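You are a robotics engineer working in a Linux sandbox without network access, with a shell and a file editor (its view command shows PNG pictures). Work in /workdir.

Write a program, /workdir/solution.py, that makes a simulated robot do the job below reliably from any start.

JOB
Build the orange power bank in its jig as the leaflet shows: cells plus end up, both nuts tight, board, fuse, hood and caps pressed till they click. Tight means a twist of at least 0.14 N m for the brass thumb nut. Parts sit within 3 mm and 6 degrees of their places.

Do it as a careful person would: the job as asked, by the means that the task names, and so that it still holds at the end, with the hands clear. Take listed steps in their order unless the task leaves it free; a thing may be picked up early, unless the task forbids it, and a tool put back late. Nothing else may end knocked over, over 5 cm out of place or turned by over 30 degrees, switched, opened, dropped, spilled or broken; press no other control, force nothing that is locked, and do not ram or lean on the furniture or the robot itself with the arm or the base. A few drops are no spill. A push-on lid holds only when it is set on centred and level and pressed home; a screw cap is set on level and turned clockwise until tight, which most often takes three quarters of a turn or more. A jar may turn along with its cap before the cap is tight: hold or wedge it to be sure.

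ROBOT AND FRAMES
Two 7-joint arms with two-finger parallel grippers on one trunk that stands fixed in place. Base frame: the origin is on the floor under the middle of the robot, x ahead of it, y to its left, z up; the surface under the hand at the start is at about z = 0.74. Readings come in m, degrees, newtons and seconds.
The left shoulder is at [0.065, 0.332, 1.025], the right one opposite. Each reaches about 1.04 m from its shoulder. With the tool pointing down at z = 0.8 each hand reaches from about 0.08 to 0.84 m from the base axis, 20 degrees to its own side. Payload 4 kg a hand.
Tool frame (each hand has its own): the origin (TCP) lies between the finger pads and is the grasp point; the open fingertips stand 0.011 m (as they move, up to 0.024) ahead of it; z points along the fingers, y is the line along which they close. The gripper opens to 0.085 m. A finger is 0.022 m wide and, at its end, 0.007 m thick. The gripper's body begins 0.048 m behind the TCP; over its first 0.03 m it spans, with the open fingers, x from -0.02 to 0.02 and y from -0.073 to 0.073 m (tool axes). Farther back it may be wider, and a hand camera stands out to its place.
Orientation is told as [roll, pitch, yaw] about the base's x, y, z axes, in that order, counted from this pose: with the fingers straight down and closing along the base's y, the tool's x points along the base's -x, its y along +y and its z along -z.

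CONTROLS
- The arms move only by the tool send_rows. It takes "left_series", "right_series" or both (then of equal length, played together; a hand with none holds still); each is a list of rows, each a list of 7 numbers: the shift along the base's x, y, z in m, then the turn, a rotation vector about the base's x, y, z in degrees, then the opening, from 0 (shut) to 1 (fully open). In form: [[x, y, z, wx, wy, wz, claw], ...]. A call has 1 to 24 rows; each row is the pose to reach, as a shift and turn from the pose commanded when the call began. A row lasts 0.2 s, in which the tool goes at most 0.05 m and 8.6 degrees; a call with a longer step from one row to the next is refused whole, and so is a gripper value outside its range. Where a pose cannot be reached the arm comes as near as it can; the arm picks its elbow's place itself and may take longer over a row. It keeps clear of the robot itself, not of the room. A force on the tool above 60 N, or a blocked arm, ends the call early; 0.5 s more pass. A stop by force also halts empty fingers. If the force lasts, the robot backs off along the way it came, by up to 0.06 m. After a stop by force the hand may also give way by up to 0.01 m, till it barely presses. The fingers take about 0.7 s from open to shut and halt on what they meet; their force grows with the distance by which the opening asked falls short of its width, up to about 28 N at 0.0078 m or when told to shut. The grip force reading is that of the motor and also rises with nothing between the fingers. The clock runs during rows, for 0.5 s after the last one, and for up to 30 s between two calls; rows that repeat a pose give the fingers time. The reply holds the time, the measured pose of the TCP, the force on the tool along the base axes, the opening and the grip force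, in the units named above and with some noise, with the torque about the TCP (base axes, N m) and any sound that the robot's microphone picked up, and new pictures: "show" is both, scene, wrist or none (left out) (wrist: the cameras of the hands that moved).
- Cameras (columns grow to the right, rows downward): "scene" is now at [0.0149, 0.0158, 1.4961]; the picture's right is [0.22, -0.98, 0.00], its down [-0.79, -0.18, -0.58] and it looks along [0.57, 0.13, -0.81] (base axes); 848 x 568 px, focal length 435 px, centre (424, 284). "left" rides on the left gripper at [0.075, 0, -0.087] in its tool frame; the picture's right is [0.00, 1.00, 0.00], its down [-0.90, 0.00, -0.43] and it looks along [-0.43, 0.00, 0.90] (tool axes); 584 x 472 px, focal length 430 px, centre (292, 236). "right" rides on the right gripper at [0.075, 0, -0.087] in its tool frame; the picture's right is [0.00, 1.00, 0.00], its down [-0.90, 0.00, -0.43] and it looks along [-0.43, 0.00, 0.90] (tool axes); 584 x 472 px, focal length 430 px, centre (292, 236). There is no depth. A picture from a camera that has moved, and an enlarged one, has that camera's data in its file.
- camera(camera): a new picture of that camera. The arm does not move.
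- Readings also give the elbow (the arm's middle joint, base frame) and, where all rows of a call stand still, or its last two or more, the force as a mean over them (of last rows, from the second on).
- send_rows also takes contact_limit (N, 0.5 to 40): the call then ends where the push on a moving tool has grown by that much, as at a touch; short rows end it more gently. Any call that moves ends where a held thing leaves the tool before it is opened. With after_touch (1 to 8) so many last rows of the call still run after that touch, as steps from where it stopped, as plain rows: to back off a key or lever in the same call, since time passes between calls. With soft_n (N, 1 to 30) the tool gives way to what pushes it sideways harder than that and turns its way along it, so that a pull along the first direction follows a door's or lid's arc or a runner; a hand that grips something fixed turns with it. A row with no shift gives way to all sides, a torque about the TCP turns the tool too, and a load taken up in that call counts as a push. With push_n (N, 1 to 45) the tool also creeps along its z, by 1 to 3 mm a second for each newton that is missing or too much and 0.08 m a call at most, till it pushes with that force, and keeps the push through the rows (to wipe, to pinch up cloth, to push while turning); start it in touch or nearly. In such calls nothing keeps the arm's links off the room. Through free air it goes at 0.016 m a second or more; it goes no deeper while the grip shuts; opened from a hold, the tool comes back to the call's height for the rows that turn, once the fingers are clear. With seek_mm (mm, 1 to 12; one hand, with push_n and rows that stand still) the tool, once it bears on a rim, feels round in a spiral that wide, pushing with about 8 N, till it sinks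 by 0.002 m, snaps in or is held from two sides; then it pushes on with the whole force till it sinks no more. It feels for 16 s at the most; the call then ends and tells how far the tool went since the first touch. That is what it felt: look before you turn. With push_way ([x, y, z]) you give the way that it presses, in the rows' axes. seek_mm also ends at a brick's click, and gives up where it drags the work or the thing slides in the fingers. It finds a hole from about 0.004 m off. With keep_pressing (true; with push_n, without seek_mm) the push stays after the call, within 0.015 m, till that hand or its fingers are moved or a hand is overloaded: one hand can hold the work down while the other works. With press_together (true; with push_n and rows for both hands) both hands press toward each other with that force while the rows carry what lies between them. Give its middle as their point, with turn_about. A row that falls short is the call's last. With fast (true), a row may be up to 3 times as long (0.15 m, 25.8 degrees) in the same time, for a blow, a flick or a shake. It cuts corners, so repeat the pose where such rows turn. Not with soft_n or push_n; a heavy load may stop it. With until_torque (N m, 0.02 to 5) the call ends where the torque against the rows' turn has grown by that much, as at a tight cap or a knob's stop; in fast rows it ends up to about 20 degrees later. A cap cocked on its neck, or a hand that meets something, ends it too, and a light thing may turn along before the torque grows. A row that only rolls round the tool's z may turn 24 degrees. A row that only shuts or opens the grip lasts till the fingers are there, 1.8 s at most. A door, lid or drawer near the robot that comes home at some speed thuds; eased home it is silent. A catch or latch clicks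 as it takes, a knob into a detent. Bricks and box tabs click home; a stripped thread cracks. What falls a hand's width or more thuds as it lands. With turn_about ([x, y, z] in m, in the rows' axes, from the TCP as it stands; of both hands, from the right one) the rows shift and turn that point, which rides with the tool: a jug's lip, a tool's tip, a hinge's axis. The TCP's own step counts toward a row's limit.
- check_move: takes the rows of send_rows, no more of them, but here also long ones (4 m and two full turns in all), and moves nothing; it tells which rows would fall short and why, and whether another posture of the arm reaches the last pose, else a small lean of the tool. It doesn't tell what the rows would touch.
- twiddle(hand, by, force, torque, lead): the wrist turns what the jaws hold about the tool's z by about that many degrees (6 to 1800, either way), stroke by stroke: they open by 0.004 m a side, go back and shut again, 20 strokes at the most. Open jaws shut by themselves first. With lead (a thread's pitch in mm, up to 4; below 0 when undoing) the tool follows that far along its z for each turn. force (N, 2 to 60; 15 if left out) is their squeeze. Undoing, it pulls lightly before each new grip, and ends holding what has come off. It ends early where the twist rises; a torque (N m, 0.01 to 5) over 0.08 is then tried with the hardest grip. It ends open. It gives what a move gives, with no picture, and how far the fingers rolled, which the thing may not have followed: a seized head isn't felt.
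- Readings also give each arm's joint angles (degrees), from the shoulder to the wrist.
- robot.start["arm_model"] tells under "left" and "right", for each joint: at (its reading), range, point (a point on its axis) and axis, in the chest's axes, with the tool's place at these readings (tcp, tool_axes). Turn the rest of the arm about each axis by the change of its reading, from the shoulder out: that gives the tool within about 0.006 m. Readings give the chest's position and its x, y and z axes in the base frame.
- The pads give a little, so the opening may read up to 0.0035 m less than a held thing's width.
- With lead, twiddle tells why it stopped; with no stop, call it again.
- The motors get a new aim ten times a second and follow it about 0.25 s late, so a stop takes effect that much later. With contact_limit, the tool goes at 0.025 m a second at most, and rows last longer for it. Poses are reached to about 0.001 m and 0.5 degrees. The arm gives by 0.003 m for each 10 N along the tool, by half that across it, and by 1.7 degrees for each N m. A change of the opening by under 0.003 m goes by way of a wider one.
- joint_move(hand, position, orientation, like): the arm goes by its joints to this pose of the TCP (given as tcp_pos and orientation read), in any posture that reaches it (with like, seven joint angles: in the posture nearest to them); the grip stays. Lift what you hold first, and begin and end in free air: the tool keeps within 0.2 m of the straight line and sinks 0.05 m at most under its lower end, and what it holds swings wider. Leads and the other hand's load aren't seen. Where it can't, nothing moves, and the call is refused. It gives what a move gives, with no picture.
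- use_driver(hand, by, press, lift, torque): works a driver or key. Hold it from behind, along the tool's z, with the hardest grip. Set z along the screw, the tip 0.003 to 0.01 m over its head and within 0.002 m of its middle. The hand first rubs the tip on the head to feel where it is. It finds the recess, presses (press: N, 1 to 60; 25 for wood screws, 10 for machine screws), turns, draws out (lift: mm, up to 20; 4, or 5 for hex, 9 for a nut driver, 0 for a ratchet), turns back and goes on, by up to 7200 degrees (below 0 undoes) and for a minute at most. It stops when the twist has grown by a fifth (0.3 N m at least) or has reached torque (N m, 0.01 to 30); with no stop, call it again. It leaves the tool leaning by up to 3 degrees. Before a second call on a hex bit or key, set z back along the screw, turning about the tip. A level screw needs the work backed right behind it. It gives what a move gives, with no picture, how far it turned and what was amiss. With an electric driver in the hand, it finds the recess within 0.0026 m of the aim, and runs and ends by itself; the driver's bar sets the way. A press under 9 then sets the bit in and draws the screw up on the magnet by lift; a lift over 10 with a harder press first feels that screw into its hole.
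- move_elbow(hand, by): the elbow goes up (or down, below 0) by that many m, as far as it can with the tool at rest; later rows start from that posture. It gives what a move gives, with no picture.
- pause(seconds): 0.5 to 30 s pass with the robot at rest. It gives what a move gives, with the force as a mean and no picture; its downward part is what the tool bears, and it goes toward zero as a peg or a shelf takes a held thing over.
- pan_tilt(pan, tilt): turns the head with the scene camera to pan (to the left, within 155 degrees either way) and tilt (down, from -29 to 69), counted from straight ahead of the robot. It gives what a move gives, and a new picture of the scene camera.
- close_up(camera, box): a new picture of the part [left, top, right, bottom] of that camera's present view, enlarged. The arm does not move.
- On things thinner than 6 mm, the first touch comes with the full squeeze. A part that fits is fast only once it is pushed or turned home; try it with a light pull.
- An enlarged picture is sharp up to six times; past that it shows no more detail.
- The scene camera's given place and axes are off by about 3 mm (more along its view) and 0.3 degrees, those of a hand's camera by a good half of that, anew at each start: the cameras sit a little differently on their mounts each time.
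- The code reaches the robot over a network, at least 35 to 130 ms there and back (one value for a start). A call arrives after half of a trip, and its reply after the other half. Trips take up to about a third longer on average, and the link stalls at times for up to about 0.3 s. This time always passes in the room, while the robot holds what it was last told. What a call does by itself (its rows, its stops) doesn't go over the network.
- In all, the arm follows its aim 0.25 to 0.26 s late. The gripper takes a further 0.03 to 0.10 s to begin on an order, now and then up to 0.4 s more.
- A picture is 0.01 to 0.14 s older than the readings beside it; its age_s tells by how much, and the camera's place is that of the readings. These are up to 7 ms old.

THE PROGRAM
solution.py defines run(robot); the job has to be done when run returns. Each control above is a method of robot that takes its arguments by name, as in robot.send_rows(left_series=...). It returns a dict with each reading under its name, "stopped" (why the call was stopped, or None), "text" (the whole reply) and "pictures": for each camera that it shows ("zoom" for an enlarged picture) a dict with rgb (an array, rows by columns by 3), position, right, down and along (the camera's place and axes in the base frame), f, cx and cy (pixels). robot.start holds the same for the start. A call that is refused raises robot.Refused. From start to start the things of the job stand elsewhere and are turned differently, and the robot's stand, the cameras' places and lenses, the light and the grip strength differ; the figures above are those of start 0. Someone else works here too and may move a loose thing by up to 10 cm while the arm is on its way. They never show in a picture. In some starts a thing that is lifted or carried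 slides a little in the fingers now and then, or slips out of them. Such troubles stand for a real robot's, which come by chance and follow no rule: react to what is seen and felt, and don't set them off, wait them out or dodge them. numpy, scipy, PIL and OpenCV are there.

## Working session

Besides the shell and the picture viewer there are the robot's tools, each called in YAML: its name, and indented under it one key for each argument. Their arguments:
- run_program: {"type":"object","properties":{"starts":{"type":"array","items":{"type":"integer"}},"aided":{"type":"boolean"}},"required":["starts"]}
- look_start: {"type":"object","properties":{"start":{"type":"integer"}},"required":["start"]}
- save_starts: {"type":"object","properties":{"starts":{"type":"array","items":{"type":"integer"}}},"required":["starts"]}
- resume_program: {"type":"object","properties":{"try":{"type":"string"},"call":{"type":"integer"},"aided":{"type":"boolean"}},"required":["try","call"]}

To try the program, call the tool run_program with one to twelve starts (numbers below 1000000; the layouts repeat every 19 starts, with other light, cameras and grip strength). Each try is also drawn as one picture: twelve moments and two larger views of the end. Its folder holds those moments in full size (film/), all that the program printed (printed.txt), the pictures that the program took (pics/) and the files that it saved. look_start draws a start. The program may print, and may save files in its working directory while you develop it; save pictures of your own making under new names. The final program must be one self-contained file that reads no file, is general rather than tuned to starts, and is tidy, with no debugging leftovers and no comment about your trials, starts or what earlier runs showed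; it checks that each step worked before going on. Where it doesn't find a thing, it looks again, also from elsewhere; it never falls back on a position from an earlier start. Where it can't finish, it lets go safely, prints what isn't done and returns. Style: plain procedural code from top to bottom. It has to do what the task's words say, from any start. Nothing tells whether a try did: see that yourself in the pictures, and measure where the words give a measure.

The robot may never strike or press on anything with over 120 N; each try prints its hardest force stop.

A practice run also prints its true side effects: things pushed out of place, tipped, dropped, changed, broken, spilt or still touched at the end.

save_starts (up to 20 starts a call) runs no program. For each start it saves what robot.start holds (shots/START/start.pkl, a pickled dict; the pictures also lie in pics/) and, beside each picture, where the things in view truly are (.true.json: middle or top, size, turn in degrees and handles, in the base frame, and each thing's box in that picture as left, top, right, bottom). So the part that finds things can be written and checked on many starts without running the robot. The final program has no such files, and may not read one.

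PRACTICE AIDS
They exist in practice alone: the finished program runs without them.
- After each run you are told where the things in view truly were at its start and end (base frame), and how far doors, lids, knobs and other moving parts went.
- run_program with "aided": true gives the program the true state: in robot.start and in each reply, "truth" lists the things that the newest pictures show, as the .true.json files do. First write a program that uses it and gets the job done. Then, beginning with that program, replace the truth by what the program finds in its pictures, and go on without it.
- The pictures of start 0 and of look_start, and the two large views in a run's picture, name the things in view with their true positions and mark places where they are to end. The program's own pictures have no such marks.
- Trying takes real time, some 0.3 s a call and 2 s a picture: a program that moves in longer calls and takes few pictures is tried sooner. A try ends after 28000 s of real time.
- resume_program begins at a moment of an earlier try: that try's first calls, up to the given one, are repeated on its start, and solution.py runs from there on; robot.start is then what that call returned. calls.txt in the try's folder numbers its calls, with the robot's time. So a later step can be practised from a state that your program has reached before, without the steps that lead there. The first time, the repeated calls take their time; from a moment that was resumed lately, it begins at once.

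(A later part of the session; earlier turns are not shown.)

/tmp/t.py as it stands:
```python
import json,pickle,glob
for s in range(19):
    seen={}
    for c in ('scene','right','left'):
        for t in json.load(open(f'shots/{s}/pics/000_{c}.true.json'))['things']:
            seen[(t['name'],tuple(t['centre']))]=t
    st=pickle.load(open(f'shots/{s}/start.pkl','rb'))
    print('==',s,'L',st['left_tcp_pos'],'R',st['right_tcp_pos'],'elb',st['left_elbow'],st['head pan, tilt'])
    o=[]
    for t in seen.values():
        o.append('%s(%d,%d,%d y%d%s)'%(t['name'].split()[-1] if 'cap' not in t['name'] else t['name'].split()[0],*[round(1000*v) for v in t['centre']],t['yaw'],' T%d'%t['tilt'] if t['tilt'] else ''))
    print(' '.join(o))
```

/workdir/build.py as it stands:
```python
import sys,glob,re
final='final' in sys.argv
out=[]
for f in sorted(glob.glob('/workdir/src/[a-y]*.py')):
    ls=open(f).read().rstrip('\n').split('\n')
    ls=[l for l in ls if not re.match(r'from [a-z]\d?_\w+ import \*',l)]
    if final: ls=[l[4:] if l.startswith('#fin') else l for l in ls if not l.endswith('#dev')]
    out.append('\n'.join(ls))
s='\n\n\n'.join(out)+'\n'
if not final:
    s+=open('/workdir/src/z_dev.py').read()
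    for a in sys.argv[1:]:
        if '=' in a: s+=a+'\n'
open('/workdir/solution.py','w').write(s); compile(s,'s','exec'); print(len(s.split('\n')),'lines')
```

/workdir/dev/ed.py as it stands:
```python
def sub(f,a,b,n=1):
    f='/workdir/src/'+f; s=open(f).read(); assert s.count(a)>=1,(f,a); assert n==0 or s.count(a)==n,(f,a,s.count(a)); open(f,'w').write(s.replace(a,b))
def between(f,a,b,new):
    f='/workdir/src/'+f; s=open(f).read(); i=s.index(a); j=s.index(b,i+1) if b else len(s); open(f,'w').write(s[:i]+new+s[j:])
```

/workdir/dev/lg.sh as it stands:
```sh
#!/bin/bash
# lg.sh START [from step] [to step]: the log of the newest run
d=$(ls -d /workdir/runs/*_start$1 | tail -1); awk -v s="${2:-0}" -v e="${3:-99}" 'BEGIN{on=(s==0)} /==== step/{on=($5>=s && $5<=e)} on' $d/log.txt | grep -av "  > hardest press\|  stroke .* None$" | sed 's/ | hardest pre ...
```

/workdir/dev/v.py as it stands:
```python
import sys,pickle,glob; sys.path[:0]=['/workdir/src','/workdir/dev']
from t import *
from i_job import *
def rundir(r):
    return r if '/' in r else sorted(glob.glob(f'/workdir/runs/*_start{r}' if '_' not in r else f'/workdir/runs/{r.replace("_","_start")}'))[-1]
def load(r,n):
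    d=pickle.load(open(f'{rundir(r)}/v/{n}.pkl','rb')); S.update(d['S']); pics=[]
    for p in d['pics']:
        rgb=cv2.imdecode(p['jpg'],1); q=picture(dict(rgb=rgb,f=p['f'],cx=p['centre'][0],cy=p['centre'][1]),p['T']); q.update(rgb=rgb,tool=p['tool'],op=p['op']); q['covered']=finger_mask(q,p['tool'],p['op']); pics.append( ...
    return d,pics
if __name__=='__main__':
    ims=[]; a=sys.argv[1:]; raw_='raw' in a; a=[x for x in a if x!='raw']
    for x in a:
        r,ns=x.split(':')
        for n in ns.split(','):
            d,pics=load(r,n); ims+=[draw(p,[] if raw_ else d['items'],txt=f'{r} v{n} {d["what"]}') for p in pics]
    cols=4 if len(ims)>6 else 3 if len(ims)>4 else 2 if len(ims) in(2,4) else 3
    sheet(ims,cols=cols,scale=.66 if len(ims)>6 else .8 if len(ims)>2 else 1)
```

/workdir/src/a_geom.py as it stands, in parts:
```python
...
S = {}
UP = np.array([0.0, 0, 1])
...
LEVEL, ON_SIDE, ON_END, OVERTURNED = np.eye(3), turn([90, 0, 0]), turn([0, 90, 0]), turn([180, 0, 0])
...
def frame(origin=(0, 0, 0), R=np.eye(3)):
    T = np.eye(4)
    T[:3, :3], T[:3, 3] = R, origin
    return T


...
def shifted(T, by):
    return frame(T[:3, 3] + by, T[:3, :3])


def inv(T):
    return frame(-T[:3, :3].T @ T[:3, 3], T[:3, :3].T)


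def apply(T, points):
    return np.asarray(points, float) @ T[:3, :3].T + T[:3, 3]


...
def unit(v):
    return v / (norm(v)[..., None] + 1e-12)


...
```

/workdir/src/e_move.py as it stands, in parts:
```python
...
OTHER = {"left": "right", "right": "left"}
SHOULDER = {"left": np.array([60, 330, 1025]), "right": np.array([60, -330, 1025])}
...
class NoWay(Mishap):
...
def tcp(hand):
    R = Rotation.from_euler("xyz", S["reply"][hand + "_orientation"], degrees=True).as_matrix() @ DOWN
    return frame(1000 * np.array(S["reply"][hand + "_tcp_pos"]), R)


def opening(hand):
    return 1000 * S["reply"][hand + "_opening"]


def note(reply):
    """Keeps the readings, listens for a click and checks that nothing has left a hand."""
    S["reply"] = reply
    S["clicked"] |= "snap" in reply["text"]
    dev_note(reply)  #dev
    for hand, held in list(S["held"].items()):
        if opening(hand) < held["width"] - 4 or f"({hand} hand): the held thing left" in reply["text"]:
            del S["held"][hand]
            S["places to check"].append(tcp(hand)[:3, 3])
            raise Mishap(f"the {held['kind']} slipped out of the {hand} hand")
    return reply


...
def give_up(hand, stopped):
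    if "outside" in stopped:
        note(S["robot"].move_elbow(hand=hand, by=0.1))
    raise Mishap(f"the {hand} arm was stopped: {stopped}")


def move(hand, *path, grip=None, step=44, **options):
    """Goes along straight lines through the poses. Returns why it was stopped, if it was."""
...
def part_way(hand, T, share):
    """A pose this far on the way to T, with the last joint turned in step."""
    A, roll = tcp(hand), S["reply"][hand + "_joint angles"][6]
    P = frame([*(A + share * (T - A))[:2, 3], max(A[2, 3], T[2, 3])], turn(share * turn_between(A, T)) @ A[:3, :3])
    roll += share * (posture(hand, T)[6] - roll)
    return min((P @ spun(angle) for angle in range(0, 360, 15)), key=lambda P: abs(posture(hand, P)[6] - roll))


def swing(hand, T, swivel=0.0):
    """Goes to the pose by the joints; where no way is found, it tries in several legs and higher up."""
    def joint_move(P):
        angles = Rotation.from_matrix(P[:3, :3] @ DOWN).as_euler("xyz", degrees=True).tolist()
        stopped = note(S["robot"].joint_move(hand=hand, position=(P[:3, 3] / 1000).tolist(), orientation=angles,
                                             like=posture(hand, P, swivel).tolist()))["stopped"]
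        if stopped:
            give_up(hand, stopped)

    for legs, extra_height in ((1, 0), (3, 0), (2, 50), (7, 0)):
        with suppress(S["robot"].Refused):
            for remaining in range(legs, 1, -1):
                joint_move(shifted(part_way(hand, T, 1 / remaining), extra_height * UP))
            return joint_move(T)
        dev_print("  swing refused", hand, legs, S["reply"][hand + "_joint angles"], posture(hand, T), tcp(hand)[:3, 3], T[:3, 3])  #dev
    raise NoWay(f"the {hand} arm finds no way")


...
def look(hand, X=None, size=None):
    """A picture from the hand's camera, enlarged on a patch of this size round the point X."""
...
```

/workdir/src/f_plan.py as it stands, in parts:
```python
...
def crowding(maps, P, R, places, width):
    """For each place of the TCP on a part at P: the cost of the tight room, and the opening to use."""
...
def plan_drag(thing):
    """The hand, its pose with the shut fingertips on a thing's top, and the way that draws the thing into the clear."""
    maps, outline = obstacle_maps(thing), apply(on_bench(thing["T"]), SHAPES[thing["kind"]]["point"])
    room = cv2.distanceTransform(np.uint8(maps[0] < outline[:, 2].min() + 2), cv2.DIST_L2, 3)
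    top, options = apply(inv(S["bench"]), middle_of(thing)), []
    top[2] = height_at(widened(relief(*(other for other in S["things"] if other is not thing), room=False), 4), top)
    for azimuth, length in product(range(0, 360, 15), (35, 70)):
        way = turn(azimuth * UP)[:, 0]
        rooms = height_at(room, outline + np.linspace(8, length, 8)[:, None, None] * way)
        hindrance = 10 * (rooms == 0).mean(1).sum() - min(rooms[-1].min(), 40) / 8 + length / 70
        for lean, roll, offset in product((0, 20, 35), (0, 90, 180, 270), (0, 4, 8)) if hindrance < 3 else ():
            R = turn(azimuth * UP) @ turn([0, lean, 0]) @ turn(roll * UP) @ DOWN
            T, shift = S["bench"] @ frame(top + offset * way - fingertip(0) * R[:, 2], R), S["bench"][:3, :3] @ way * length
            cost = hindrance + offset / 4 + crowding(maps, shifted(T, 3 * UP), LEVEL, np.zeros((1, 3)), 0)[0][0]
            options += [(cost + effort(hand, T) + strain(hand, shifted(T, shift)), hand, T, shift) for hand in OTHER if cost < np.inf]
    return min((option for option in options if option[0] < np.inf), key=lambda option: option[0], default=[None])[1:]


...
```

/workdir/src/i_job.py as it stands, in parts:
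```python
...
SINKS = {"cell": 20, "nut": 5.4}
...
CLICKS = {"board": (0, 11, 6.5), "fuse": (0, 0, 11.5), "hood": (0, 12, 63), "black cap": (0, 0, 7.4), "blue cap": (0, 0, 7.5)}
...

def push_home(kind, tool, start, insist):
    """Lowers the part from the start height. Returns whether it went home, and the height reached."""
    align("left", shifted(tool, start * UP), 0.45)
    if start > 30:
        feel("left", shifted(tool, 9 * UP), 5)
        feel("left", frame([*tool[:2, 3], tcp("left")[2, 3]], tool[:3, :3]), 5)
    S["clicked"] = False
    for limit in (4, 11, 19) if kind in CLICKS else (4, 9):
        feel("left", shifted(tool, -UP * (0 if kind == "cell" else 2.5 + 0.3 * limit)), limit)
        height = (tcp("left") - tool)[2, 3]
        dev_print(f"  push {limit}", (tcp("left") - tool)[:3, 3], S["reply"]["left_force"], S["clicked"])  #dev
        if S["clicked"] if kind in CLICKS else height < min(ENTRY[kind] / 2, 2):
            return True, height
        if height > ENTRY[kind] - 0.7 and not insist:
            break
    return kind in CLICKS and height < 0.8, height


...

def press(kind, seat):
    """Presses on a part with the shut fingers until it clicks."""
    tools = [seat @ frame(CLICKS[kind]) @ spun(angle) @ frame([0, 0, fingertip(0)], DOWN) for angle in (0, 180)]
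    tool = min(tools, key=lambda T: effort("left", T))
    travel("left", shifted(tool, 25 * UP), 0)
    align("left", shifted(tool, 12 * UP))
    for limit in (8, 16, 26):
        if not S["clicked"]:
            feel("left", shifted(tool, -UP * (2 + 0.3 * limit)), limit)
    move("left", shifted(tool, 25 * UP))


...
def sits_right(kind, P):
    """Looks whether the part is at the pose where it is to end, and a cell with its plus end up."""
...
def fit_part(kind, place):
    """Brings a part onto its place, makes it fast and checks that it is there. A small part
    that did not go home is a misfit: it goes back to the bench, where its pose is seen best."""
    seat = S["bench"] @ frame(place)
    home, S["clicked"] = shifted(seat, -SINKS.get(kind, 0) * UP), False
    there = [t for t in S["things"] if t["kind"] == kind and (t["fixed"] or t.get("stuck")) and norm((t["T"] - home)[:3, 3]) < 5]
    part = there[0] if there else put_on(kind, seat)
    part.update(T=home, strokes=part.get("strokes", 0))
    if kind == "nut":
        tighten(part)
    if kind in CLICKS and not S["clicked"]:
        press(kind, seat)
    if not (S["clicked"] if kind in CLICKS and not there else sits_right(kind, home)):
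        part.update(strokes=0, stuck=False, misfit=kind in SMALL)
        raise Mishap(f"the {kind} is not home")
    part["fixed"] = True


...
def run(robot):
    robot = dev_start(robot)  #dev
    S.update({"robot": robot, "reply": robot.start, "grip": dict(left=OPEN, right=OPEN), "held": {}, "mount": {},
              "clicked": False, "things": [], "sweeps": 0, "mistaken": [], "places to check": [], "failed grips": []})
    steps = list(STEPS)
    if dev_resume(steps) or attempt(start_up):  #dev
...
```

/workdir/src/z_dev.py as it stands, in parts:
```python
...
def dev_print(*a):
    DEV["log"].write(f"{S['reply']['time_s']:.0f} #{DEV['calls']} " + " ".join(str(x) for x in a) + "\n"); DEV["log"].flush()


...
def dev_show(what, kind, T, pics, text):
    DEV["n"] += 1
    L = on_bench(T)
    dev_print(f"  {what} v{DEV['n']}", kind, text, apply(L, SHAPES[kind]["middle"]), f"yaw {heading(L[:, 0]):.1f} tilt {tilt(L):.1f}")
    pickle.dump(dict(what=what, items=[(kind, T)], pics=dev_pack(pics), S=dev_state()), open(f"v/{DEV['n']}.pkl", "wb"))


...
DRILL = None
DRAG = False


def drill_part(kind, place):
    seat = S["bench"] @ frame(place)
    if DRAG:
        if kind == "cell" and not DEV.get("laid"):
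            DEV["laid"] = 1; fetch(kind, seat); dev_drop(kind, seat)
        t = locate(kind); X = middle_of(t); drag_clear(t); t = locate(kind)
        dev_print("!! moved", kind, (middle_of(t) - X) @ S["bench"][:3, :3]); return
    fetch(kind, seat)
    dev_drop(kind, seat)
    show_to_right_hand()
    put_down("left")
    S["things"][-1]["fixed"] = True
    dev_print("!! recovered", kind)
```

```bash
cd /workdir/runs; sed -n '1000,1012p;1051,1065p;1107,1118p;1207,1222p' 040_start72/calls.txt | tr '\n' ';'; echo; cd ../dev; python v.py 040_72:71,74,83; W=170 ./lg.sh 68 16 17
```

```text
1000 1546.7 s pause;1001 1546.8 s close_up;1002 1549.0 s send_rows;1003 1549.7 s send_rows;1004 1550.5 s send_rows;1005 1551.2 s send_rows;1006 1553.6 s send_rows;1007 1554.6 s send_rows;1008 1555.7 s send_rows;1009 1556.7 s send_rows;1010 1557.6 s send_rows;1011 1558.6 s send_rows;1012 1562.3 s joint_move;1051 1637.2 s pause;1052 1637.2 s close_up;1053 1639.4 s send_rows;1054 1640.2 s send_rows;1055 1641.0 s send_rows;1056 1641.7 s send_rows;1057 1642.5 s send_rows;1058 1644.8 s send_rows;1059 1645.8 s send_rows;1060 1646.5 s send_rows;1061 1647.5 s send_rows;1062 1648.5 s send_rows;1063 1649.4 s send_rows;1064 1650.4 s send_rows;1065 1654.8 s joint_move;1107 1731.4 s pause;1108 1731.5 s close_up;1109 1733.7 s send_rows;1110 1734.4 s send_rows;1111 1736.8 s send_rows;1112 1737.8 s send_rows;1113 1738.5 s send_rows;1114 1739.5 s send_rows;1115 1740.4 s send_rows;1116 1741.4 s send_rows;1117 1742.4 s send_rows;1118 1746.7 s joint_move;1207 1915.2 s pause;1208 1915.2 s close_up;1209 1917.5 s send_rows;1210 1918.2 s send_rows;1211 1919.0 s send_rows;1212 1921.3 s send_rows;1213 1922.3 s send_rows;1214 1923.0 s send_rows;1215 1923.8 s send_rows;1216 1925.0 s send_rows;1217 1926.7 s send_rows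;1218 1927.8 s send_rows;1219 1928.7 s send_rows;1220 1933.0 s joint_move;1221 1937.5 s joint_move;1222 1938.5 s send_rows;
1368 #877 ==== step 16 black cap cpu 149
1394 #891   inspect v66 black cap 0.81 [ 104.9 -154.7    5.3] yaw -155.8 tilt 0.6
1394 #891 plan black cap direct 0.7 None
1394 #891 pick left black cap cost 0.7 lean 0 open 22
1409 #896   hover v67 black cap 0.77 [ 104.9 -154.7    5.7] yaw -155.7 tilt 0.0
1415 #901   got [ 0.3  0.5 -0.3] 11.9
1421 #905   held v68 black cap 0.63 [-0.6 -0.  -0.1][ 0.  -2.1 -0. ] [-25.9  -7.2 130.7] yaw -179.6 tilt 2.0
1426 #911   push 4 [0.2 0.6 1. ] [0.3, 0.7, 2.1] False
1428 #912   > heard: snap
1428 #912   push 11 [ 0.4  0.6 -0.5] [-1.2, 3.1, 9.6] True
1430 #914 ==== step 17 black cap cpu 154
1456 #929   inspect v69 black cap 0.67 [354.3  20.3   5.5] yaw 142.0 tilt 89.0
1456 #929 plan black cap direct inf None
1456 #929 pick right black cap cost 0.9 lean 0 open 29
1477 #935   hover v70 black cap 0.72 [354.2  20.2   6. ] yaw 142.0 tilt 90.0
1484 #942   got [-0.1  0.4 -0.4] 18.8
1524 #963   inspect v71 black cap 0.77 [ 125.3 -110.     5.6] yaw 140.8 tilt 89.3
1524 #963 plan black cap direct inf handover 7.2
1524 #963 pick right black cap cost 2.7 lean 0 open 29
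1544 #969   hover v72 black cap 0.73 [ 125.3 -110.1    6. ] yaw 141.2 tilt 90.0
1549 #973   got [ 0.4 -0.5  0.8] 18.9
1553 #975   swing refused right 1 [44.5, 32.3, -1.0, 80.4, 0.6, 67.4, 95.5] [ 16.1  22.   -0.  108.8 -59.1  52.3 -66.6] [421.4  35.4 950.4] [440.   -1.3 990.6]
1572 #984   held v73 black cap 0.80 [-0.1  0.  -0.3][-0.   0.5 -0. ] [133.8 -99.7 241.4] yaw -89.7 tilt 45.6
1582 #992 !! Trouble: the left hand could not take the black cap.
1582 #992 ==== step 17 black cap cpu 171
1625 #1013   inspect v74 black cap 0.72 [ 125.8 -110.6    5.9] yaw -39.1 tilt 89.7
1625 #1013 plan black cap direct inf handover 7.3
1625 #1013 pick right black cap cost 2.7 lean 0 open 29
1642 #1019   hover v75 black cap 0.77 [ 125.8 -110.7    6. ] yaw -39.0 tilt 90.0
1649 #1025   got [-0.3  0.2 -0.1] 18.9
1663 #1034   held v76 black cap 0.78 [-0.  -0.1 -0.6][-0.1  0.4 -0. ] [134.6 -99.8 241.7] yaw -89.8 tilt 45.3
1678 #1043   > heard: thud | stopped (left hand): the held thing left the tool
1678 #1043 !! Trouble: the black cap slipped out of the left hand.
1678 #1043 ==== step 17 black cap cpu 179
1699 #1057 stock v77 blue cap [129 113   5] 0.58; black cap [ 38 -86   6] 0.74 missing {}
1730 #1072   inspect v78 black cap 0.70 [ 38.3 -85.9   5.6] yaw 61.5 tilt 90.0
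1730 #1072 plan black cap direct inf None
1730 #1072 pick left black cap cost 1.3 lean 20 open 29
1740 #1077   hover v79 black cap 0.75 [ 38.4 -86.    6. ] yaw 61.4 tilt 90.0
1744 #1081   got [ 0.2 -0.1  0.4] 19.0
1782 #1103   inspect v80 black cap 0.73 [ 125.1 -109.8    6.3] yaw 32.3 tilt 88.5
1782 #1103 plan black cap direct inf None
1782 #1103 pick left black cap cost 0.6 lean 0 open 21
1795 #1108   hover v81 black cap 0.57 [ 125.  -109.7    6. ] yaw 31.8 tilt 90.0
1799 #1112   got [0.6 0.1 0. ] 11.8
1834 #1133   inspect v82 black cap 0.74 [ 124.5 -110.1    5.8] yaw 61.1 tilt 87.7
1834 #1133 plan black cap direct inf handover 7.0
1834 #1133 pick right black cap cost 2.7 lean 0 open 29
1854 #1139   hover v83 black cap 0.75 [ 124.6 -110.2    6. ] yaw 61.1 tilt 90.0
1859 #1143   got [-0.9 -0.1 -0.4] 18.5
1876 #1152   held v84 black cap 0.78 [-0.1  0.1 -0.5][ 0.2  0.7 -0.2] [ 134.3 -100.1  241.6] yaw -89.8 tilt 45.8
1899 #1168   held v85 black cap 0.60 [-0.2 -0.  -0. ][ 0.  -1.2 -0. ] [ 23.3  -7.8 132.4] yaw -180.0 tilt 1.2
1903 #1171   push 4 [0.1 0.1 0.8] [-0.6, 0.1, 1.4] False
1904 #1172   > heard: snap
1904 #1172   push 11 [ 0.2  0.3 -0.6] [-1.1, 2.5, 8.0] True
```

View /tmp/a.png

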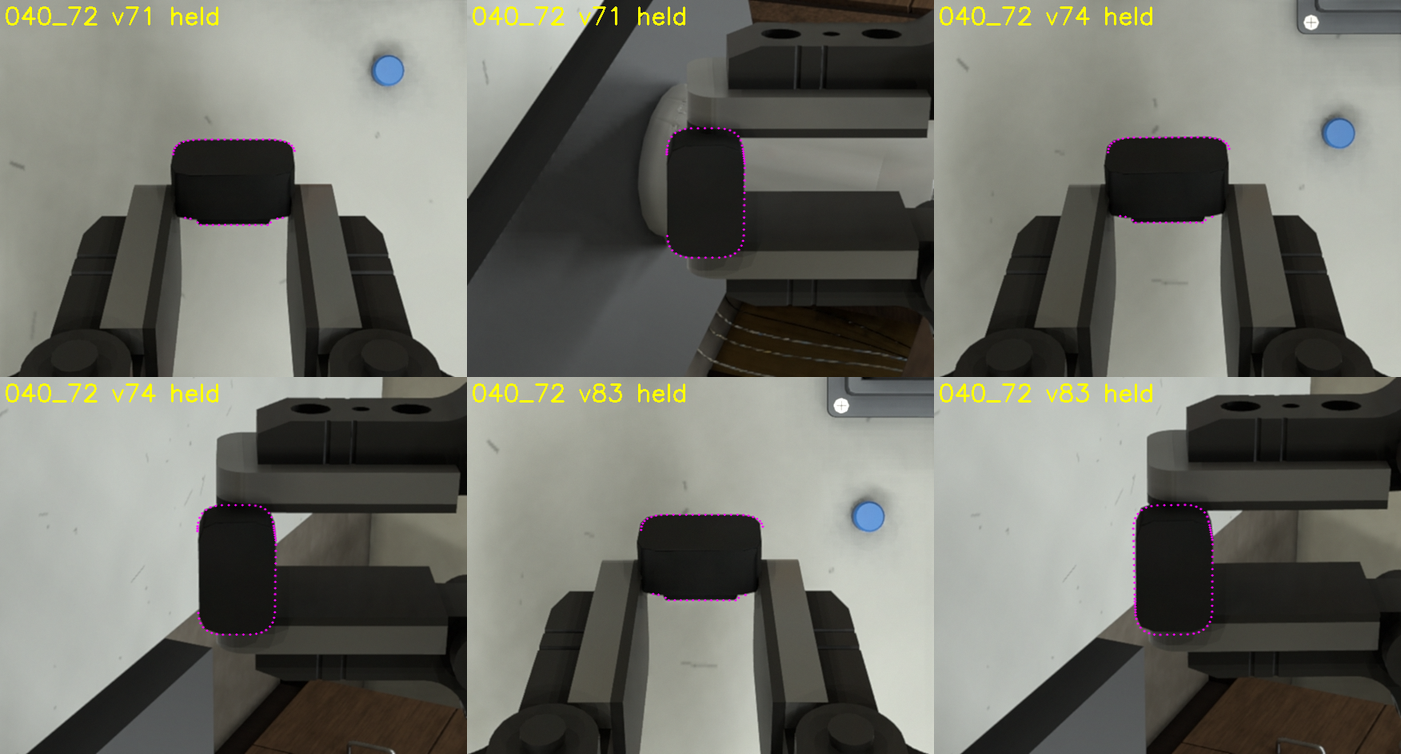

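```bash
cd /workdir; sed -n '1253,1258p' runs/040_start72/calls.txt | tr '\n' ';'; echo; W=170 dev/lg.sh 60 16 17; W=200 dev/lg.sh 72 15 15;  W=200 dev/lg.sh 61 15 15; grep -a -B12 -A12 "was blocked" runs/040_start69/log.txt | cut -c1-200 | head -60
```

```text
1253 1983.7 s send_rows;1254 1984.4 s send_rows;1255 1985.8 s send_rows;1256 1986.7 s send_rows;1257 1987.7 s send_rows;1258 1990.1 s send_rows;
1244 #824 ==== step 16 black cap cpu 119
1263 #838   inspect v61 black cap 0.72 [-51.9  79.4   6. ] yaw -103.0 tilt 0.5
1263 #838 plan black cap direct 1.3 None
1263 #838 pick left black cap cost 1.3 lean 10 open 22
1274 #842   hover v62 black cap 0.77 [-51.9  79.4   5.9] yaw -103.0 tilt 0.0
1282 #850   short [ 0.5  0.5 -0.1] 22.0
1282 #851 !! Trouble: the fingers did not get hold of the black cap.
1282 #851 ==== step 16 black cap cpu 126
1303 #863 stock v63 blue cap [84 82  6] 0.60; black cap [ 292 -110    5] 0.56; black cap [28 68  4] 0.66 missing {}
1332 #878   inspect v64 black cap 0.78 [28.1 69.1  5.1] yaw -171.7 tilt 35.5
1332 #878 plan black cap direct inf None
1332 #878 pick left black cap cost 1.3 lean 14 open 29
1346 #883   hover v65 black cap 0.75 [28.1 69.1  5.1] yaw -172.2 tilt 36.7
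1353 #890   got [-0.  -0.6 -0.1] 19.1
1388 #911   inspect v66 black cap 0.56 [ 124.8 -110.8    4.2] yaw 158.2 tilt 8.1
1388 #911 plan black cap direct 0.3 None
1388 #911 pick left black cap cost 0.3 lean 0 open 22
1397 #916   hover v67 black cap 0.47 [ 124.8 -110.5    5.7] yaw 159.1 tilt 0.0
1408 #926   short [ 1.5 -0.6  7.3] 22.2
1408 #927 !! Trouble: the fingers did not get hold of the black cap.
1408 #927 ==== step 16 black cap cpu 144
1426 #940 stock v68 blue cap [84 82  6] 0.60; black cap [ 292 -110    5] 0.56; black cap [ 125 -111    6] 1.00 missing {}
1452 #955   inspect v69 black cap 0.85 [ 289.1 -109.6    5.5] yaw 177.6 tilt 0.5
1452 #955 plan black cap direct 0.6 None
1452 #955 pick left black cap cost 0.6 lean 0 open 22
1466 #960   hover v70 black cap 0.75 [ 289.1 -109.7    5.7] yaw 177.6 tilt 0.0
1471 #965   got [0.2 0.5 0.4] 12.0
1477 #969   held v71 black cap 0.66 [-0.5 -0.  -0.1][ 0. -3. -0.] [-25.5  -7.1 130.8] yaw 179.5 tilt 3.3
1483 #975   push 4 [ 0.3 -0.   1.1] [-0.7, 0.6, 0.5] False
1484 #976   > heard: snap
1484 #976   push 11 [ 0.1 -0.  -0.2] [-1.0, 0.4, 11.7] True
1486 #978 ==== step 17 black cap cpu 153
1506 #992   inspect v72 black cap 0.85 [ 126.6 -107.4    6. ] yaw 159.0 tilt 0.9
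1506 #992 plan black cap direct 0.4 None
1506 #992 pick left black cap cost 0.4 lean 0 open 22
1517 #997   hover v73 black cap 0.75 [ 126.7 -107.4    5.8] yaw 159.1 tilt 0.0
1522 #1001   got [ 0.2 -0.9  0. ] 12.0
1528 #1006   held v74 black cap 0.50 [ 0.7 -0.   0. ][ 0. -1. -0.] [ 25.   -8.2 131.3] yaw -180.0 tilt 1.5
1534 #1012   push 4 [ 0.5 -0.8  1.4] [-0.4, 0.6, 1.3] False
1535 #1013   > heard: snap
1535 #1013   push 11 [ 0.  -0.5 -0.1] [-1.5, 0.7, 10.2] True
1371 #900 ==== step 15 hood cpu 140
1384 #910   inspect v64 hood 0.83 [241.8 128.9  30.7] yaw 174.5 tilt 0.2
1384 #910 plan hood direct 3.7 None
1384 #910 pick left hood cost 3.7 lean 30 open 68
1392 #915   hover v65 hood 0.84 [241.9 128.8  31.5] yaw 174.6 tilt 0.0
1399 #920   got [-0.   0.7 -0.7] 57.7
1403 #922   swing refused left 1 [21.4, 57.9, 0.5, 33.9, -29.6, 80.6, -102.5] [35.9 43.8  0.  62.8 23.9 91.9 51. ] [670.6 -67.8 970.8] [540.1 137.3 970.6]
1403 #922   swing refused left 3 [21.4, 57.9, 0.5, 33.9, -29.6, 80.6, -102.5] [35.9 43.8  0.  62.8 23.9 91.9 51. ] [670.6 -67.8 970.8] [540.1 137.3 970.6]
1403 #922   swing refused left 2 [21.4, 57.9, 0.5, 33.9, -29.6, 80.6, -102.5] [35.9 43.8  0.  62.8 23.9 91.9 51. ] [670.6 -67.8 970.8] [540.1 137.3 970.6]
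1403 #922   swing refused left 7 [21.4, 57.9, 0.5, 33.9, -29.6, 80.6, -102.5] [35.9 43.8  0.  62.8 23.9 91.9 51. ] [670.6 -67.8 970.8] [540.1 137.3 970.6]
1403 #922 !! Trouble: the left arm finds no way.
1403 #922 ==== step 15 hood cpu 142
1430 #936   inspect v66 hood 0.84 [ 102.9 -170.5   30.7] yaw 114.4 tilt 0.4
1430 #936 plan hood direct 0.9 None
1430 #936 pick left hood cost 0.9 lean 0 open 68
1444 #941   hover v67 hood 0.89 [ 103.1 -170.4   31.5] yaw 114.3 tilt 0.0
1453 #948   got [0.5 0.3 0.2] 58.0
1467 #954   held v68 hood 0.80 [0.4 0.1 0.8][ 0.3 -0.  -0. ] [  1.7   0.3 152.2] yaw -0.3 tilt 0.4
1479 #963   > heard: snap
1479 #963   push 4 [-0.6 -0.1 -0.9] [0.2, -0.4, -2.1] True
1213 #800 ==== step 15 hood cpu 119
1227 #808   inspect v60 hood 0.85 [193.2 142.2  30.9] yaw 166.6 tilt 2.0
1227 #808 plan hood direct 6.1 None
1227 #808 pick left hood cost 6.1 lean 40 open 68
1238 #813   hover v61 hood 0.88 [193.4 143.   31.5] yaw 166.7 tilt 0.0
1246 #818   got [ 0.2 -0.4  0.4] 57.8
1250 #820   swing refused left 1 [12.6, 63.7, -2.8, 25.9, -37.5, 90.2, -90.6] [ 39.3  49.1   0.   57.3  30.4 100.   49. ] [686.2 -21.5 976.9] [539.9 136.6 975. ]
1250 #820   swing refused left 3 [12.6, 63.7, -2.8, 25.9, -37.5, 90.2, -90.6] [ 39.3  49.1   0.   57.3  30.4 100.   49. ] [686.2 -21.5 976.9] [539.9 136.6 975. ]
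1250 #820   swing refused left 2 [12.6, 63.7, -2.8, 25.9, -37.5, 90.2, -90.6] [ 39.3  49.1   0.   57.3  30.4 100.   49. ] [686.2 -21.5 976.9] [539.9 136.6 975. ]
1250 #820   swing refused left 7 [12.6, 63.7, -2.8, 25.9, -37.5, 90.2, -90.6] [ 39.3  49.1   0.   57.3  30.4 100.   49. ] [686.2 -21.5 976.9] [539.9 136.6 975. ]
1250 #820 !! Trouble: the left arm finds no way.
1250 #820 ==== step 15 hood cpu 124
1274 #833   inspect v62 hood 0.84 [ 143.2 -156.2   31.1] yaw 136.4 tilt 0.3
1274 #833 plan hood direct 1.0 None
1274 #833 pick left hood cost 1.0 lean 0 open 68
1289 #838   hover v63 hood 0.85 [ 143.3 -156.1   31.5] yaw 136.4 tilt 0.0
1295 #842   got [ 0.5 -0.6  0.8] 58.1
1310 #848   held v64 hood 0.86 [ 0.1 -0.2  0.4][0.1 0.  0.2] [  0.5   1.  152.4] yaw -0.1 tilt 0.1
1322 #856   > heard: snap
1322 #856   push 4 [ 0.2  0.3 -0.6] [0.0, -0.1, -3.1] True
444 #277 !! Trouble: the cell slipped out of the left hand.
444 #277 ==== step 5 cell cpu 72
463 #286 stock v24 hood [ 52 144  31] 0.85; plate [ -40 -162    8] 0.68; board [-195   33   16] 0.68; spacer [ 175 -133    5] 0.50; black cap [141 129   5] 0.61; black cap [307  52   5] 0.53; nut [166
483 #295   inspect v25 cell 0.49 [-161.8   77.3    8.1] yaw 95.0 tilt 89.9
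493 #301   pole v26 cell True [-161.4   77.4    9.2] yaw 95.5 tilt 90.0
504 #306   pole v27 cell False [-161.4   77.4    9.2] yaw 95.5 tilt 90.0
504 #306 plan cell direct inf None
504 #306 drag left cell [-33.8  -9.1   0. ] lean 20
522 #314   touch [1.  0.  3.2] [-0.4, -0.5, 0.7]
524 #315   > the left forearm leant on something, up to 23 N
524 #315   elbow room 108 [-8.6, 49.0, 8.0, 87.4, -36.0, 49.4, 115.4]
524 #315   dragged [  3.3 -11.9   3.3] [0.1, 0.3, 0.2]
525 #316   > the left forearm leant on something, up to 41 N | stopped in row 1 (left hand): the arm was blocked; the commanded pose is now the measured one
525 #316 !! Trouble: the left arm was stopped: stopped in row 1 (left hand): the arm was blocked; the commanded pose is now the measured one.
525 #316 ==== step 5 cell cpu 91
526 #317   > the left forearm leant on something, up to 21 N | stopped in row 2 (left hand): the arm was blocked; the commanded pose is now the measured one
526 #317 !! Trouble: the left arm was stopped: stopped in row 2 (left hand): the arm was blocked; the commanded pose is now the measured one.
526 #317 ==== step 5 cell cpu 91
542 #326   inspect v28 cell 0.07 [-164.2   80.2    9.4] yaw -5.3 tilt 90.0
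577 #344   allround v29 cell 0.65 [-183.7   70.2    9.8] yaw 91.3 tilt 89.9
590 #349   pole v30 cell False [-183.9   70.9    9.6] yaw 91.3 tilt 90.0
590 #349 plan cell direct inf None
590 #349 drag left cell [-35.   0.   0.] lean 0
604 #353   touch [ 0.7 -0.1 -1.2] [0.1, 0.4, 0.4]
606 #354   elbow room 99 [-10.0, 49.9, -9.6, 81.9, 9.4, 49.1, 87.7]
606 #354   dragged [ 1.3 -1.9 -1.5] [0.0, -1.6, 5.7]
631 #369 stock v31 hood [ 52 144  31] 0.85; plate [ -40 -162    8] 0.68; board [-195   33   16] 0.68; spacer [ 175 -133    5] 0.50; black cap [141 129   5] 0.61; black cap [307  52   5] 0.53; nut [166
648 #377   inspect v32 cell 0.63 [-215.3   68.8    9.3] yaw -89.8 tilt 90.5
656 #383   pole v33 cell True [-215.3   68.8    9.4] yaw -89.8 tilt 89.5
```

```bash
cd /workdir/dev; cat > /tmp/e3.py <<'E'
from ed import *
# clicks are counted
sub('e_move.py','''    S["clicked"] |= "snap" in reply["text"]
''','''    S["snaps"] += reply["text"].count("snap")
    S["pops"] += reply["text"].count("pop")
''')
sub('e_move.py','"""Keeps the readings, listens for a click and checks','"""Keeps the readings, counts the clicks that take or come apart, and checks')
sub('e_move.py','if "outside" in stopped:','if "blocked" in stopped:')
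sub('i_job.py','''def push_home(''','''def clicked():
    """Tells whether one more click holds than those of the parts that are done."""
    return S["snaps"] - S["pops"] > sum(thing["fixed"] and thing["kind"] in CLICKS for thing in S["things"])


def push_home(''')
sub('i_job.py','''    S["clicked"] = False
    for limit''','''    for limit''')
sub('i_job.py','S["reply"]["left_force"], S["clicked"])','S["reply"]["left_force"], clicked())')
sub('i_job.py','if S["clicked"] if kind in CLICKS else height','if clicked() if kind in CLICKS else height')
sub('i_job.py','''def press(kind, seat):
    """Presses on a part with the shut fingers until it clicks."""
    tools = [seat @ frame(CLICKS[kind]) @''','''def press(part):
    """Presses on a part with the shut fingers until it clicks."""
    tools = [part["T"] @ frame(CLICKS[part["kind"]]) @''')
sub('i_job.py','''        if not S["clicked"]:
            feel''','''        if not clicked():
            feel''')
sub('i_job.py','''    home, S["clicked"] = shifted(seat, -SINKS.get(kind, 0) * UP), False
''','''    home = shifted(seat, -SINKS.get(kind, 0) * UP)
''')
sub('i_job.py','''    if kind in CLICKS and not S["clicked"]:
        press(kind, seat)
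    if not (S["clicked"] if kind in CLICKS and not there else sits_right(kind, home)):
''','''    on_top = [t for t in S["things"] if t["fixed"] and t["kind"] in ("hood", "black cap") and S["pops"]]
    for each in [part] + on_top if kind in CLICKS else ():
        if not clicked():
            press(each)
    if not (clicked() if kind in CLICKS and not there else sits_right(kind, home)):
''')
sub('i_job.py','''"clicked": False, "things"''','''"snaps": 0, "pops": 0, "things"''')
sub('f_plan.py','''            cost = hindrance + offset / 4 + crowding(maps, shifted(T, 3 * UP), LEVEL, np.zeros((1, 3)), 0)[0][0]
''','''            ends = np.outer([0, 1], shift @ T[:3, :3])
            cost = hindrance + offset / 4 + crowding(maps, shifted(T, 3 * UP), LEVEL, ends, 0)[0].sum()
''')
sub('e_move.py','''        with suppress(S["robot"].Refused):
            for remaining in range(legs, 1, -1):
                joint_move(shifted(part_way(hand, T, 1 / remaining), extra_height * UP))
            return joint_move(T)
''','''        with suppress(S["robot"].Refused):
            for remaining in range(legs, 1, -1):
                joint_move(shifted(part_way(hand, T, 1 / remaining), extra_height * UP))
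            return joint_move(T)
        if S["reply"][hand + "_joint angles"][3] < 45:
            move(hand, shifted(tcp(hand), unit((SHOULDER[hand] - tcp(hand)[:3, 3]) * (1, 1, 0)) * 100))
''')
sub('e_move.py','where no way is found, it tries in several legs and higher up."""','where no way is found, it bends the arm and tries in several legs."""')
sub('z_dev.py','''DRAG = False
''','''DRAG = False
TAKE = False
real_close_on = close_on


def close_on(hand, kind, T, grip):
    if not (TAKE and hand == "left" and "right" in S["held"]):
        return real_close_on(hand, kind, T, grip)
    def report(what):
        dev_print("  take", what, (inv(T) @ tcp(hand) - grip["tool"])[:3, 3], f"open {opening('left'):.1f} {opening('right'):.1f}", S["reply"]["left_grasp_force"], np.array(S["reply"]["left_force"]) @ T[:3, :3], np.array(S["reply"]["right_force"]) @ T[:3, :3])
    report("there"); move(hand, grip=0); report("shut"); note(S["robot"].pause(seconds=0.5)); report("later")
    X = apply(T, [0, 0, 3]); dev_show("take", kind, tcp("right") @ S["held"]["right"]["offset"], [look(h, X, 50) for h in OTHER], "")
    move(hand, grip=grip["opening"])
    return False
''')
E
PYTHONPATH=. python /tmp/e3.py; cd ..; grep -n '"clicked"' src/*.py; python build.py TAKE=True 'DRILL=["black cap"]' MAX_TIME=620
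```

```text
1844 lines
```

run_program:
  starts: [72]
  aided: true

```text
start 72: the program ran to its end; ended at 254 s after 121 calls; force stops 0; side effects: none; picture: runs/041_start72/film.png
truly, at the start (base frame, m): teal cell middle [0.686, 0.39, 0.775], turned -130.0 degrees; teal cell middle [0.686, 0.35, 0.775], turned -93.0 degrees; teal cell middle [0.686, 0.31, 0.775], turned -56.0 degrees; teal cell middle [0.686, 0.27, 0.775], turned -19.0 degrees; teal cell middle [0.644, 0.39, 0.775], turned 18.0 degrees; teal cell middle [0.644, 0.35, 0.775], turned 55.0 degrees; teal cell middle [0.644, 0.31, 0.775], turned 92.0 degrees; teal cell middle [0.644, 0.27, 0.775], turned 129.0 degrees; white cell spacer middle [0.426, 0.064, 0.746], turned -99.0 degrees; red contact plate middle [0.309, 0.194, 0.748], turned -91.0 degrees; brass thumb nut middle [0.661, 0.107, 0.745], turned -155.0 degrees; brass thumb nut middle [0.727, 0.054, 0.745], turned -6.0 degrees; blue control board middle [0.573, 0.378, 0.756], turned -74.0 degrees; yellow fuse middle [0.631, 0.176, 0.743], turned -143.0 degrees; orange hood middle [0.669, -0.087, 0.771], turned 85.0 degrees; blue button cap middle [0.515, 0.021, 0.746], turned 125.0 degrees
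truly, at the end (base frame, m): teal cell middle [0.686, 0.39, 0.775], turned -130.0 degrees; teal cell middle [0.686, 0.35, 0.775], turned -93.0 degrees; teal cell middle [0.686, 0.31, 0.775], turned -56.0 degrees; teal cell middle [0.686, 0.27, 0.775], turned -19.0 degrees; teal cell middle [0.644, 0.39, 0.775], turned 18.0 degrees; teal cell middle [0.644, 0.35, 0.775], turned 55.0 degrees; teal cell middle [0.644, 0.31, 0.775], turned 92.0 degrees; teal cell middle [0.644, 0.27, 0.775], turned 129.0 degrees; white cell spacer middle [0.426, 0.064, 0.746], turned -99.0 degrees; red contact plate middle [0.309, 0.194, 0.748], turned -91.0 degrees; brass thumb nut middle [0.661, 0.107, 0.745], turned -155.0 degrees; brass thumb nut middle [0.727, 0.054, 0.745], turned -6.0 degrees; blue control board middle [0.573, 0.378, 0.756], turned -74.0 degrees; yellow fuse middle [0.631, 0.176, 0.743], turned -143.0 degrees; orange hood middle [0.669, -0.087, 0.771], turned 85.0 degrees; blue button cap middle [0.515, 0.021, 0.746], turned 125.0 degrees
[254s] The power bank is built.
```

```bash
cd /workdir; python build.py TAKE=True 'DRILL=["black cap","black cap"]' MAX_TIME=680
```

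```text
1844 lines
```

run_program:
  starts: [72]
  aided: true

```text
start 72: the program ran to its end; ended at 690 s after 366 calls; force stops 0; side effects: bank bung1 is still touched; picture: runs/042_start72/film.png
truly, at the start (base frame, m): teal cell middle [0.686, 0.39, 0.775], turned -130.0 degrees; teal cell middle [0.686, 0.35, 0.775], turned -93.0 degrees; teal cell middle [0.686, 0.31, 0.775], turned -56.0 degrees; teal cell middle [0.686, 0.27, 0.775], turned -19.0 degrees; teal cell middle [0.644, 0.39, 0.775], turned 18.0 degrees; teal cell middle [0.644, 0.35, 0.775], turned 55.0 degrees; teal cell middle [0.644, 0.31, 0.775], turned 92.0 degrees; teal cell middle [0.644, 0.27, 0.775], turned 129.0 degrees; white cell spacer middle [0.426, 0.064, 0.746], turned -99.0 degrees; red contact plate middle [0.309, 0.194, 0.748], turned -91.0 degrees; brass thumb nut middle [0.661, 0.107, 0.745], turned -155.0 degrees; brass thumb nut middle [0.727, 0.054, 0.745], turned -6.0 degrees; blue control board middle [0.573, 0.378, 0.756], turned -74.0 degrees; yellow fuse middle [0.631, 0.176, 0.743], turned -143.0 degrees; orange hood middle [0.669, -0.087, 0.771], turned 85.0 degrees; blue button cap middle [0.515, 0.021, 0.746], turned 125.0 degrees
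truly, at the end (base frame, m): teal cell middle [0.686, 0.39, 0.775], turned -130.0 degrees; teal cell middle [0.686, 0.35, 0.775], turned -93.0 degrees; teal cell middle [0.686, 0.31, 0.775], turned -56.0 degrees; teal cell middle [0.686, 0.27, 0.775], turned -19.0 degrees; teal cell middle [0.644, 0.39, 0.775], turned 18.0 degrees; teal cell middle [0.644, 0.35, 0.775], turned 55.0 degrees; teal cell middle [0.644, 0.31, 0.775], turned 92.0 degrees; teal cell middle [0.644, 0.27, 0.775], turned 129.0 degrees; white cell spacer middle [0.393, 0.042, 0.746], turned -121.0 degrees; red contact plate middle [0.309, 0.194, 0.748], turned -91.0 degrees; brass thumb nut middle [0.661, 0.107, 0.745], turned -155.0 degrees; brass thumb nut middle [0.727, 0.054, 0.745], turned -6.0 degrees; blue control board middle [0.573, 0.378, 0.756], turned -74.0 degrees; yellow fuse middle [0.631, 0.176, 0.743], turned -143.0 degrees; orange hood middle [0.669, -0.087, 0.771], turned 85.0 degrees; blue button cap middle [0.515, 0.021, 0.746], turned 125.0 degrees
[560s] Trouble: the fingers did not get hold of the black cap.
[690s] Cut short.
```

```bash
cd /workdir; W=200 dev/lg.sh 72 1 5 | grep -a "take\|held\|!!"
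```

```text
560 #292 !! Trouble: the fingers did not get hold of the black cap.
690 #366 !! Cut short.
```

```bash
cd /workdir; W=200 dev/lg.sh 72 0 5 | tail -50
```

```text
53 #23 cal left 0.94 [539.9 154.9 739.6] [ 0.1 -2.3 -0.1  0.1  0.   0. ]
97 #44 cal right 0.92 [539.9 154.9 739.5] [ 1.1  0.5  0.7 -0.   0.  -0. ]
149 #84 stock v1 hood [242 129  31] 0.78; plate [ -39 -232    9] 0.68; board [-224   32   16] 0.65; spacer [  90 -114    6] 0.47; black cap [97 88  5] 0.64; nut [ 48 120   5] 0.50; fuse [-20  90   2] 
149 #84 ==== step 0 black cap cpu 40
201 #97   inspect v2 black cap 0.69 [97.5 88.6  5.8] yaw -163.9 tilt 0.8
201 #97 plan black cap direct 0.4 None
201 #97 pick left black cap cost 0.4 lean 0 open 22
211 #102   hover v3 black cap 0.74 [97.6 88.6  5.8] yaw -164.1 tilt 0.0
217 #107   got [ 0.1 -0.1 -0. ] 12.0
230 #114   held v4 black cap 0.55 [ 0.4  0.1 -1. ][-0.   1.9 -0. ] [ 84.  -90.8 225.4] yaw 179.9 tilt 1.7
248 #120 !! recovered black cap
248 #120 ==== step 1 black cap cpu 47
264 #134   inspect v5 black cap 0.58 [ 126.7 -109.3   12.5] yaw 176.6 tilt 87.2
264 #134 plan black cap direct inf None
288 #142   inspect v6 spacer 0.49 [  90.4 -113.6    5.7] yaw -8.6 tilt 0.0
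320 #159   allround v7 spacer 0.53 [  90.4 -113.5    5.9] yaw -8.6 tilt 0.1
320 #159 pick left spacer cost 0.2 lean 0 open 59
331 #164   hover v8 spacer 0.94 [  90.4 -113.5    5.9] yaw -8.6 tilt 0.0
339 #171   got [-0.5  0.3  0.1] 48.8
374 #193   inspect v9 black cap 0.00 [ 124.5 -113.4    6.3] yaw -175.9 tilt 179.3
397 #204 stock v10 hood [242 129  31] 0.78; plate [ -39 -232    9] 0.68; board [-224   32   16] 0.65; nut [ 48 120   5] 0.50; fuse [-20  90   2] 0.46; blue cap [133 -25   5] 0.44; nut [102 186   5] 0.
430 #219   inspect v11 black cap 0.26 [10.4 12.8 47.7] yaw 123.8 tilt 34.5
448 #229 stock v12 hood [242 129  31] 0.78; plate [ -39 -232    9] 0.68; board [-224   32   16] 0.65; nut [ 48 120   5] 0.50; fuse [-20  90   2] 0.46; blue cap [133 -25   5] 0.44; nut [102 186   5] 0.
507 #265 stock v13 hood [242 129  31] 0.78; plate [ -39 -232    9] 0.68; board [-224   32   16] 0.65; nut [ 48 120   5] 0.50; fuse [-20  90   2] 0.46; blue cap [133 -25   5] 0.44; nut [102 186   5] 0.
538 #279   inspect v14 black cap 0.40 [ 210.9 -229.9   12.5] yaw 149.1 tilt 82.8
538 #279 plan black cap direct inf None
538 #279 pick left black cap cost 1.8 lean 0 open 29
551 #284   hover v15 black cap 0.37 [ 210.9 -229.8   12.8] yaw 150.8 tilt 90.0
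560 #291   short [ 1.  -1.3  8.7] 28.8
560 #292 !! Trouble: the fingers did not get hold of the black cap.
560 #292 ==== step 1 black cap cpu 112
585 #302 stock v16 hood [242 129  31] 0.78; plate [ -39 -232    9] 0.68; board [-224   32   16] 0.65; nut [ 48 120   5] 0.50; fuse [-20  90   2] 0.46; blue cap [133 -25   5] 0.44; nut [102 186   5] 0.
605 #316   inspect v17 black cap 0.53 [ 204.9 -225.2   11.4] yaw 148.3 tilt 89.9
605 #316 plan black cap direct inf None
621 #326   inspect v18 spacer 0.63 [ 169.5 -216.     5.7] yaw -30.8 tilt 0.2
621 #326 pick left spacer cost 0.2 lean 0 open 59
628 #331   hover v19 spacer 0.96 [ 169.6 -216.     5.7] yaw -30.8 tilt 0.0
633 #335   got [ 0.1  0.5 -0.4] 49.1
662 #355   inspect v20 black cap 0.74 [ 209.6 -228.1   10.2] yaw 44.9 tilt 89.4
662 #355 plan black cap direct inf handover 6.6
662 #355 pick right black cap cost 2.6 lean 0 open 22
673 #356   elbow room 116 [26.1, -12.0, 14.4, 121.7, 3.0, 69.9, -3.0]
681 #360   hover v21 black cap 0.70 [ 209.5 -228.2    9.7] yaw 73.0 tilt 90.0
688 #365   got [-0.1  0.1  0.4] 12.0
690 #366 !! Cut short.
690 #366 end real 806 cpu 135
```

```bash
cd /workdir; grep -a "stock v1 " runs/042_start72/log.txt | cut -c150-500; awk '/==== step/{on=($5==8)} on' runs/040_start72/log.txt | cut -c1-200; grep -a "stock" runs/040_start72/log.txt | cut -c1-420; cd dev; python v.py 042_72:5,9,14
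```

```text
] 0.64; nut [ 48 120   5] 0.50; fuse [-20  90   2] 0.46; blue cap [133 -25   5] 0.44; black cap [ 127 -108   15] 0.33; nut [102 186   5] 0.30 missing {}
544 #356 ==== step 8 spacer cpu 80
559 #364   inspect v34 spacer 0.50 [  90.6 -113.7    5.6] yaw -8.6 tilt 0.1
596 #383   allround v35 spacer 0.57 [  90.4 -113.7    5.6] yaw -8.6 tilt 0.1
618 #397   inspect v36 black cap 0.47 [ 127.1 -109.5   13.3] yaw 177.3 tilt 90.9
618 #397 pick right black cap cost 1.3 lean 0 open 21
636 #403   hover v37 black cap 0.49 [ 127.2 -109.6   13.1] yaw 177.0 tilt 90.0
644 #411   got [0.3 0.4 0.3] 11.6
669 #427   inspect v38 spacer 0.51 [  90.6 -113.9    5.7] yaw -9.0 tilt 0.1
669 #427 plan spacer direct 0.7 None
669 #427 pick left spacer cost 0.7 lean 0 open 59
677 #432   hover v39 spacer 0.97 [  90.6 -113.9    5.7] yaw -9.0 tilt 0.0
686 #440   got [ 0.6 -0.6  0.7] 48.8
691 #444   held v40 spacer 0.73 [ 0.7  0.2 -0.5][ 0.2  0.4 -0. ] [  0.7  -1.  108.9] yaw -0.1 tilt 0.4
699 #450   push 4 [0.1 0.6 0.9] [-0.7, -0.7, 0.2] False
704 #455   seated v41 spacer 0.97 [-0.2  0.2  0.6] [ 0.2 -2.4 -0.2] [-0.2 -0.2 68.1] yaw -0.2 tilt 2.4
144 #82 stock v1 hood [242 129  31] 0.80; plate [ -40 -232    8] 0.70; board [-224   32   17] 0.65; spacer [  90 -114    5] 0.48; black cap [98 88  5] 0.63; blue cap [134 -25   5] 0.55; nut [ 47 121   5] 0.51; fuse [-21  90   2] 0.48; black cap [ 126 -104   15] 0.31; nut [102 186   5] 0.30 missing {}
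```

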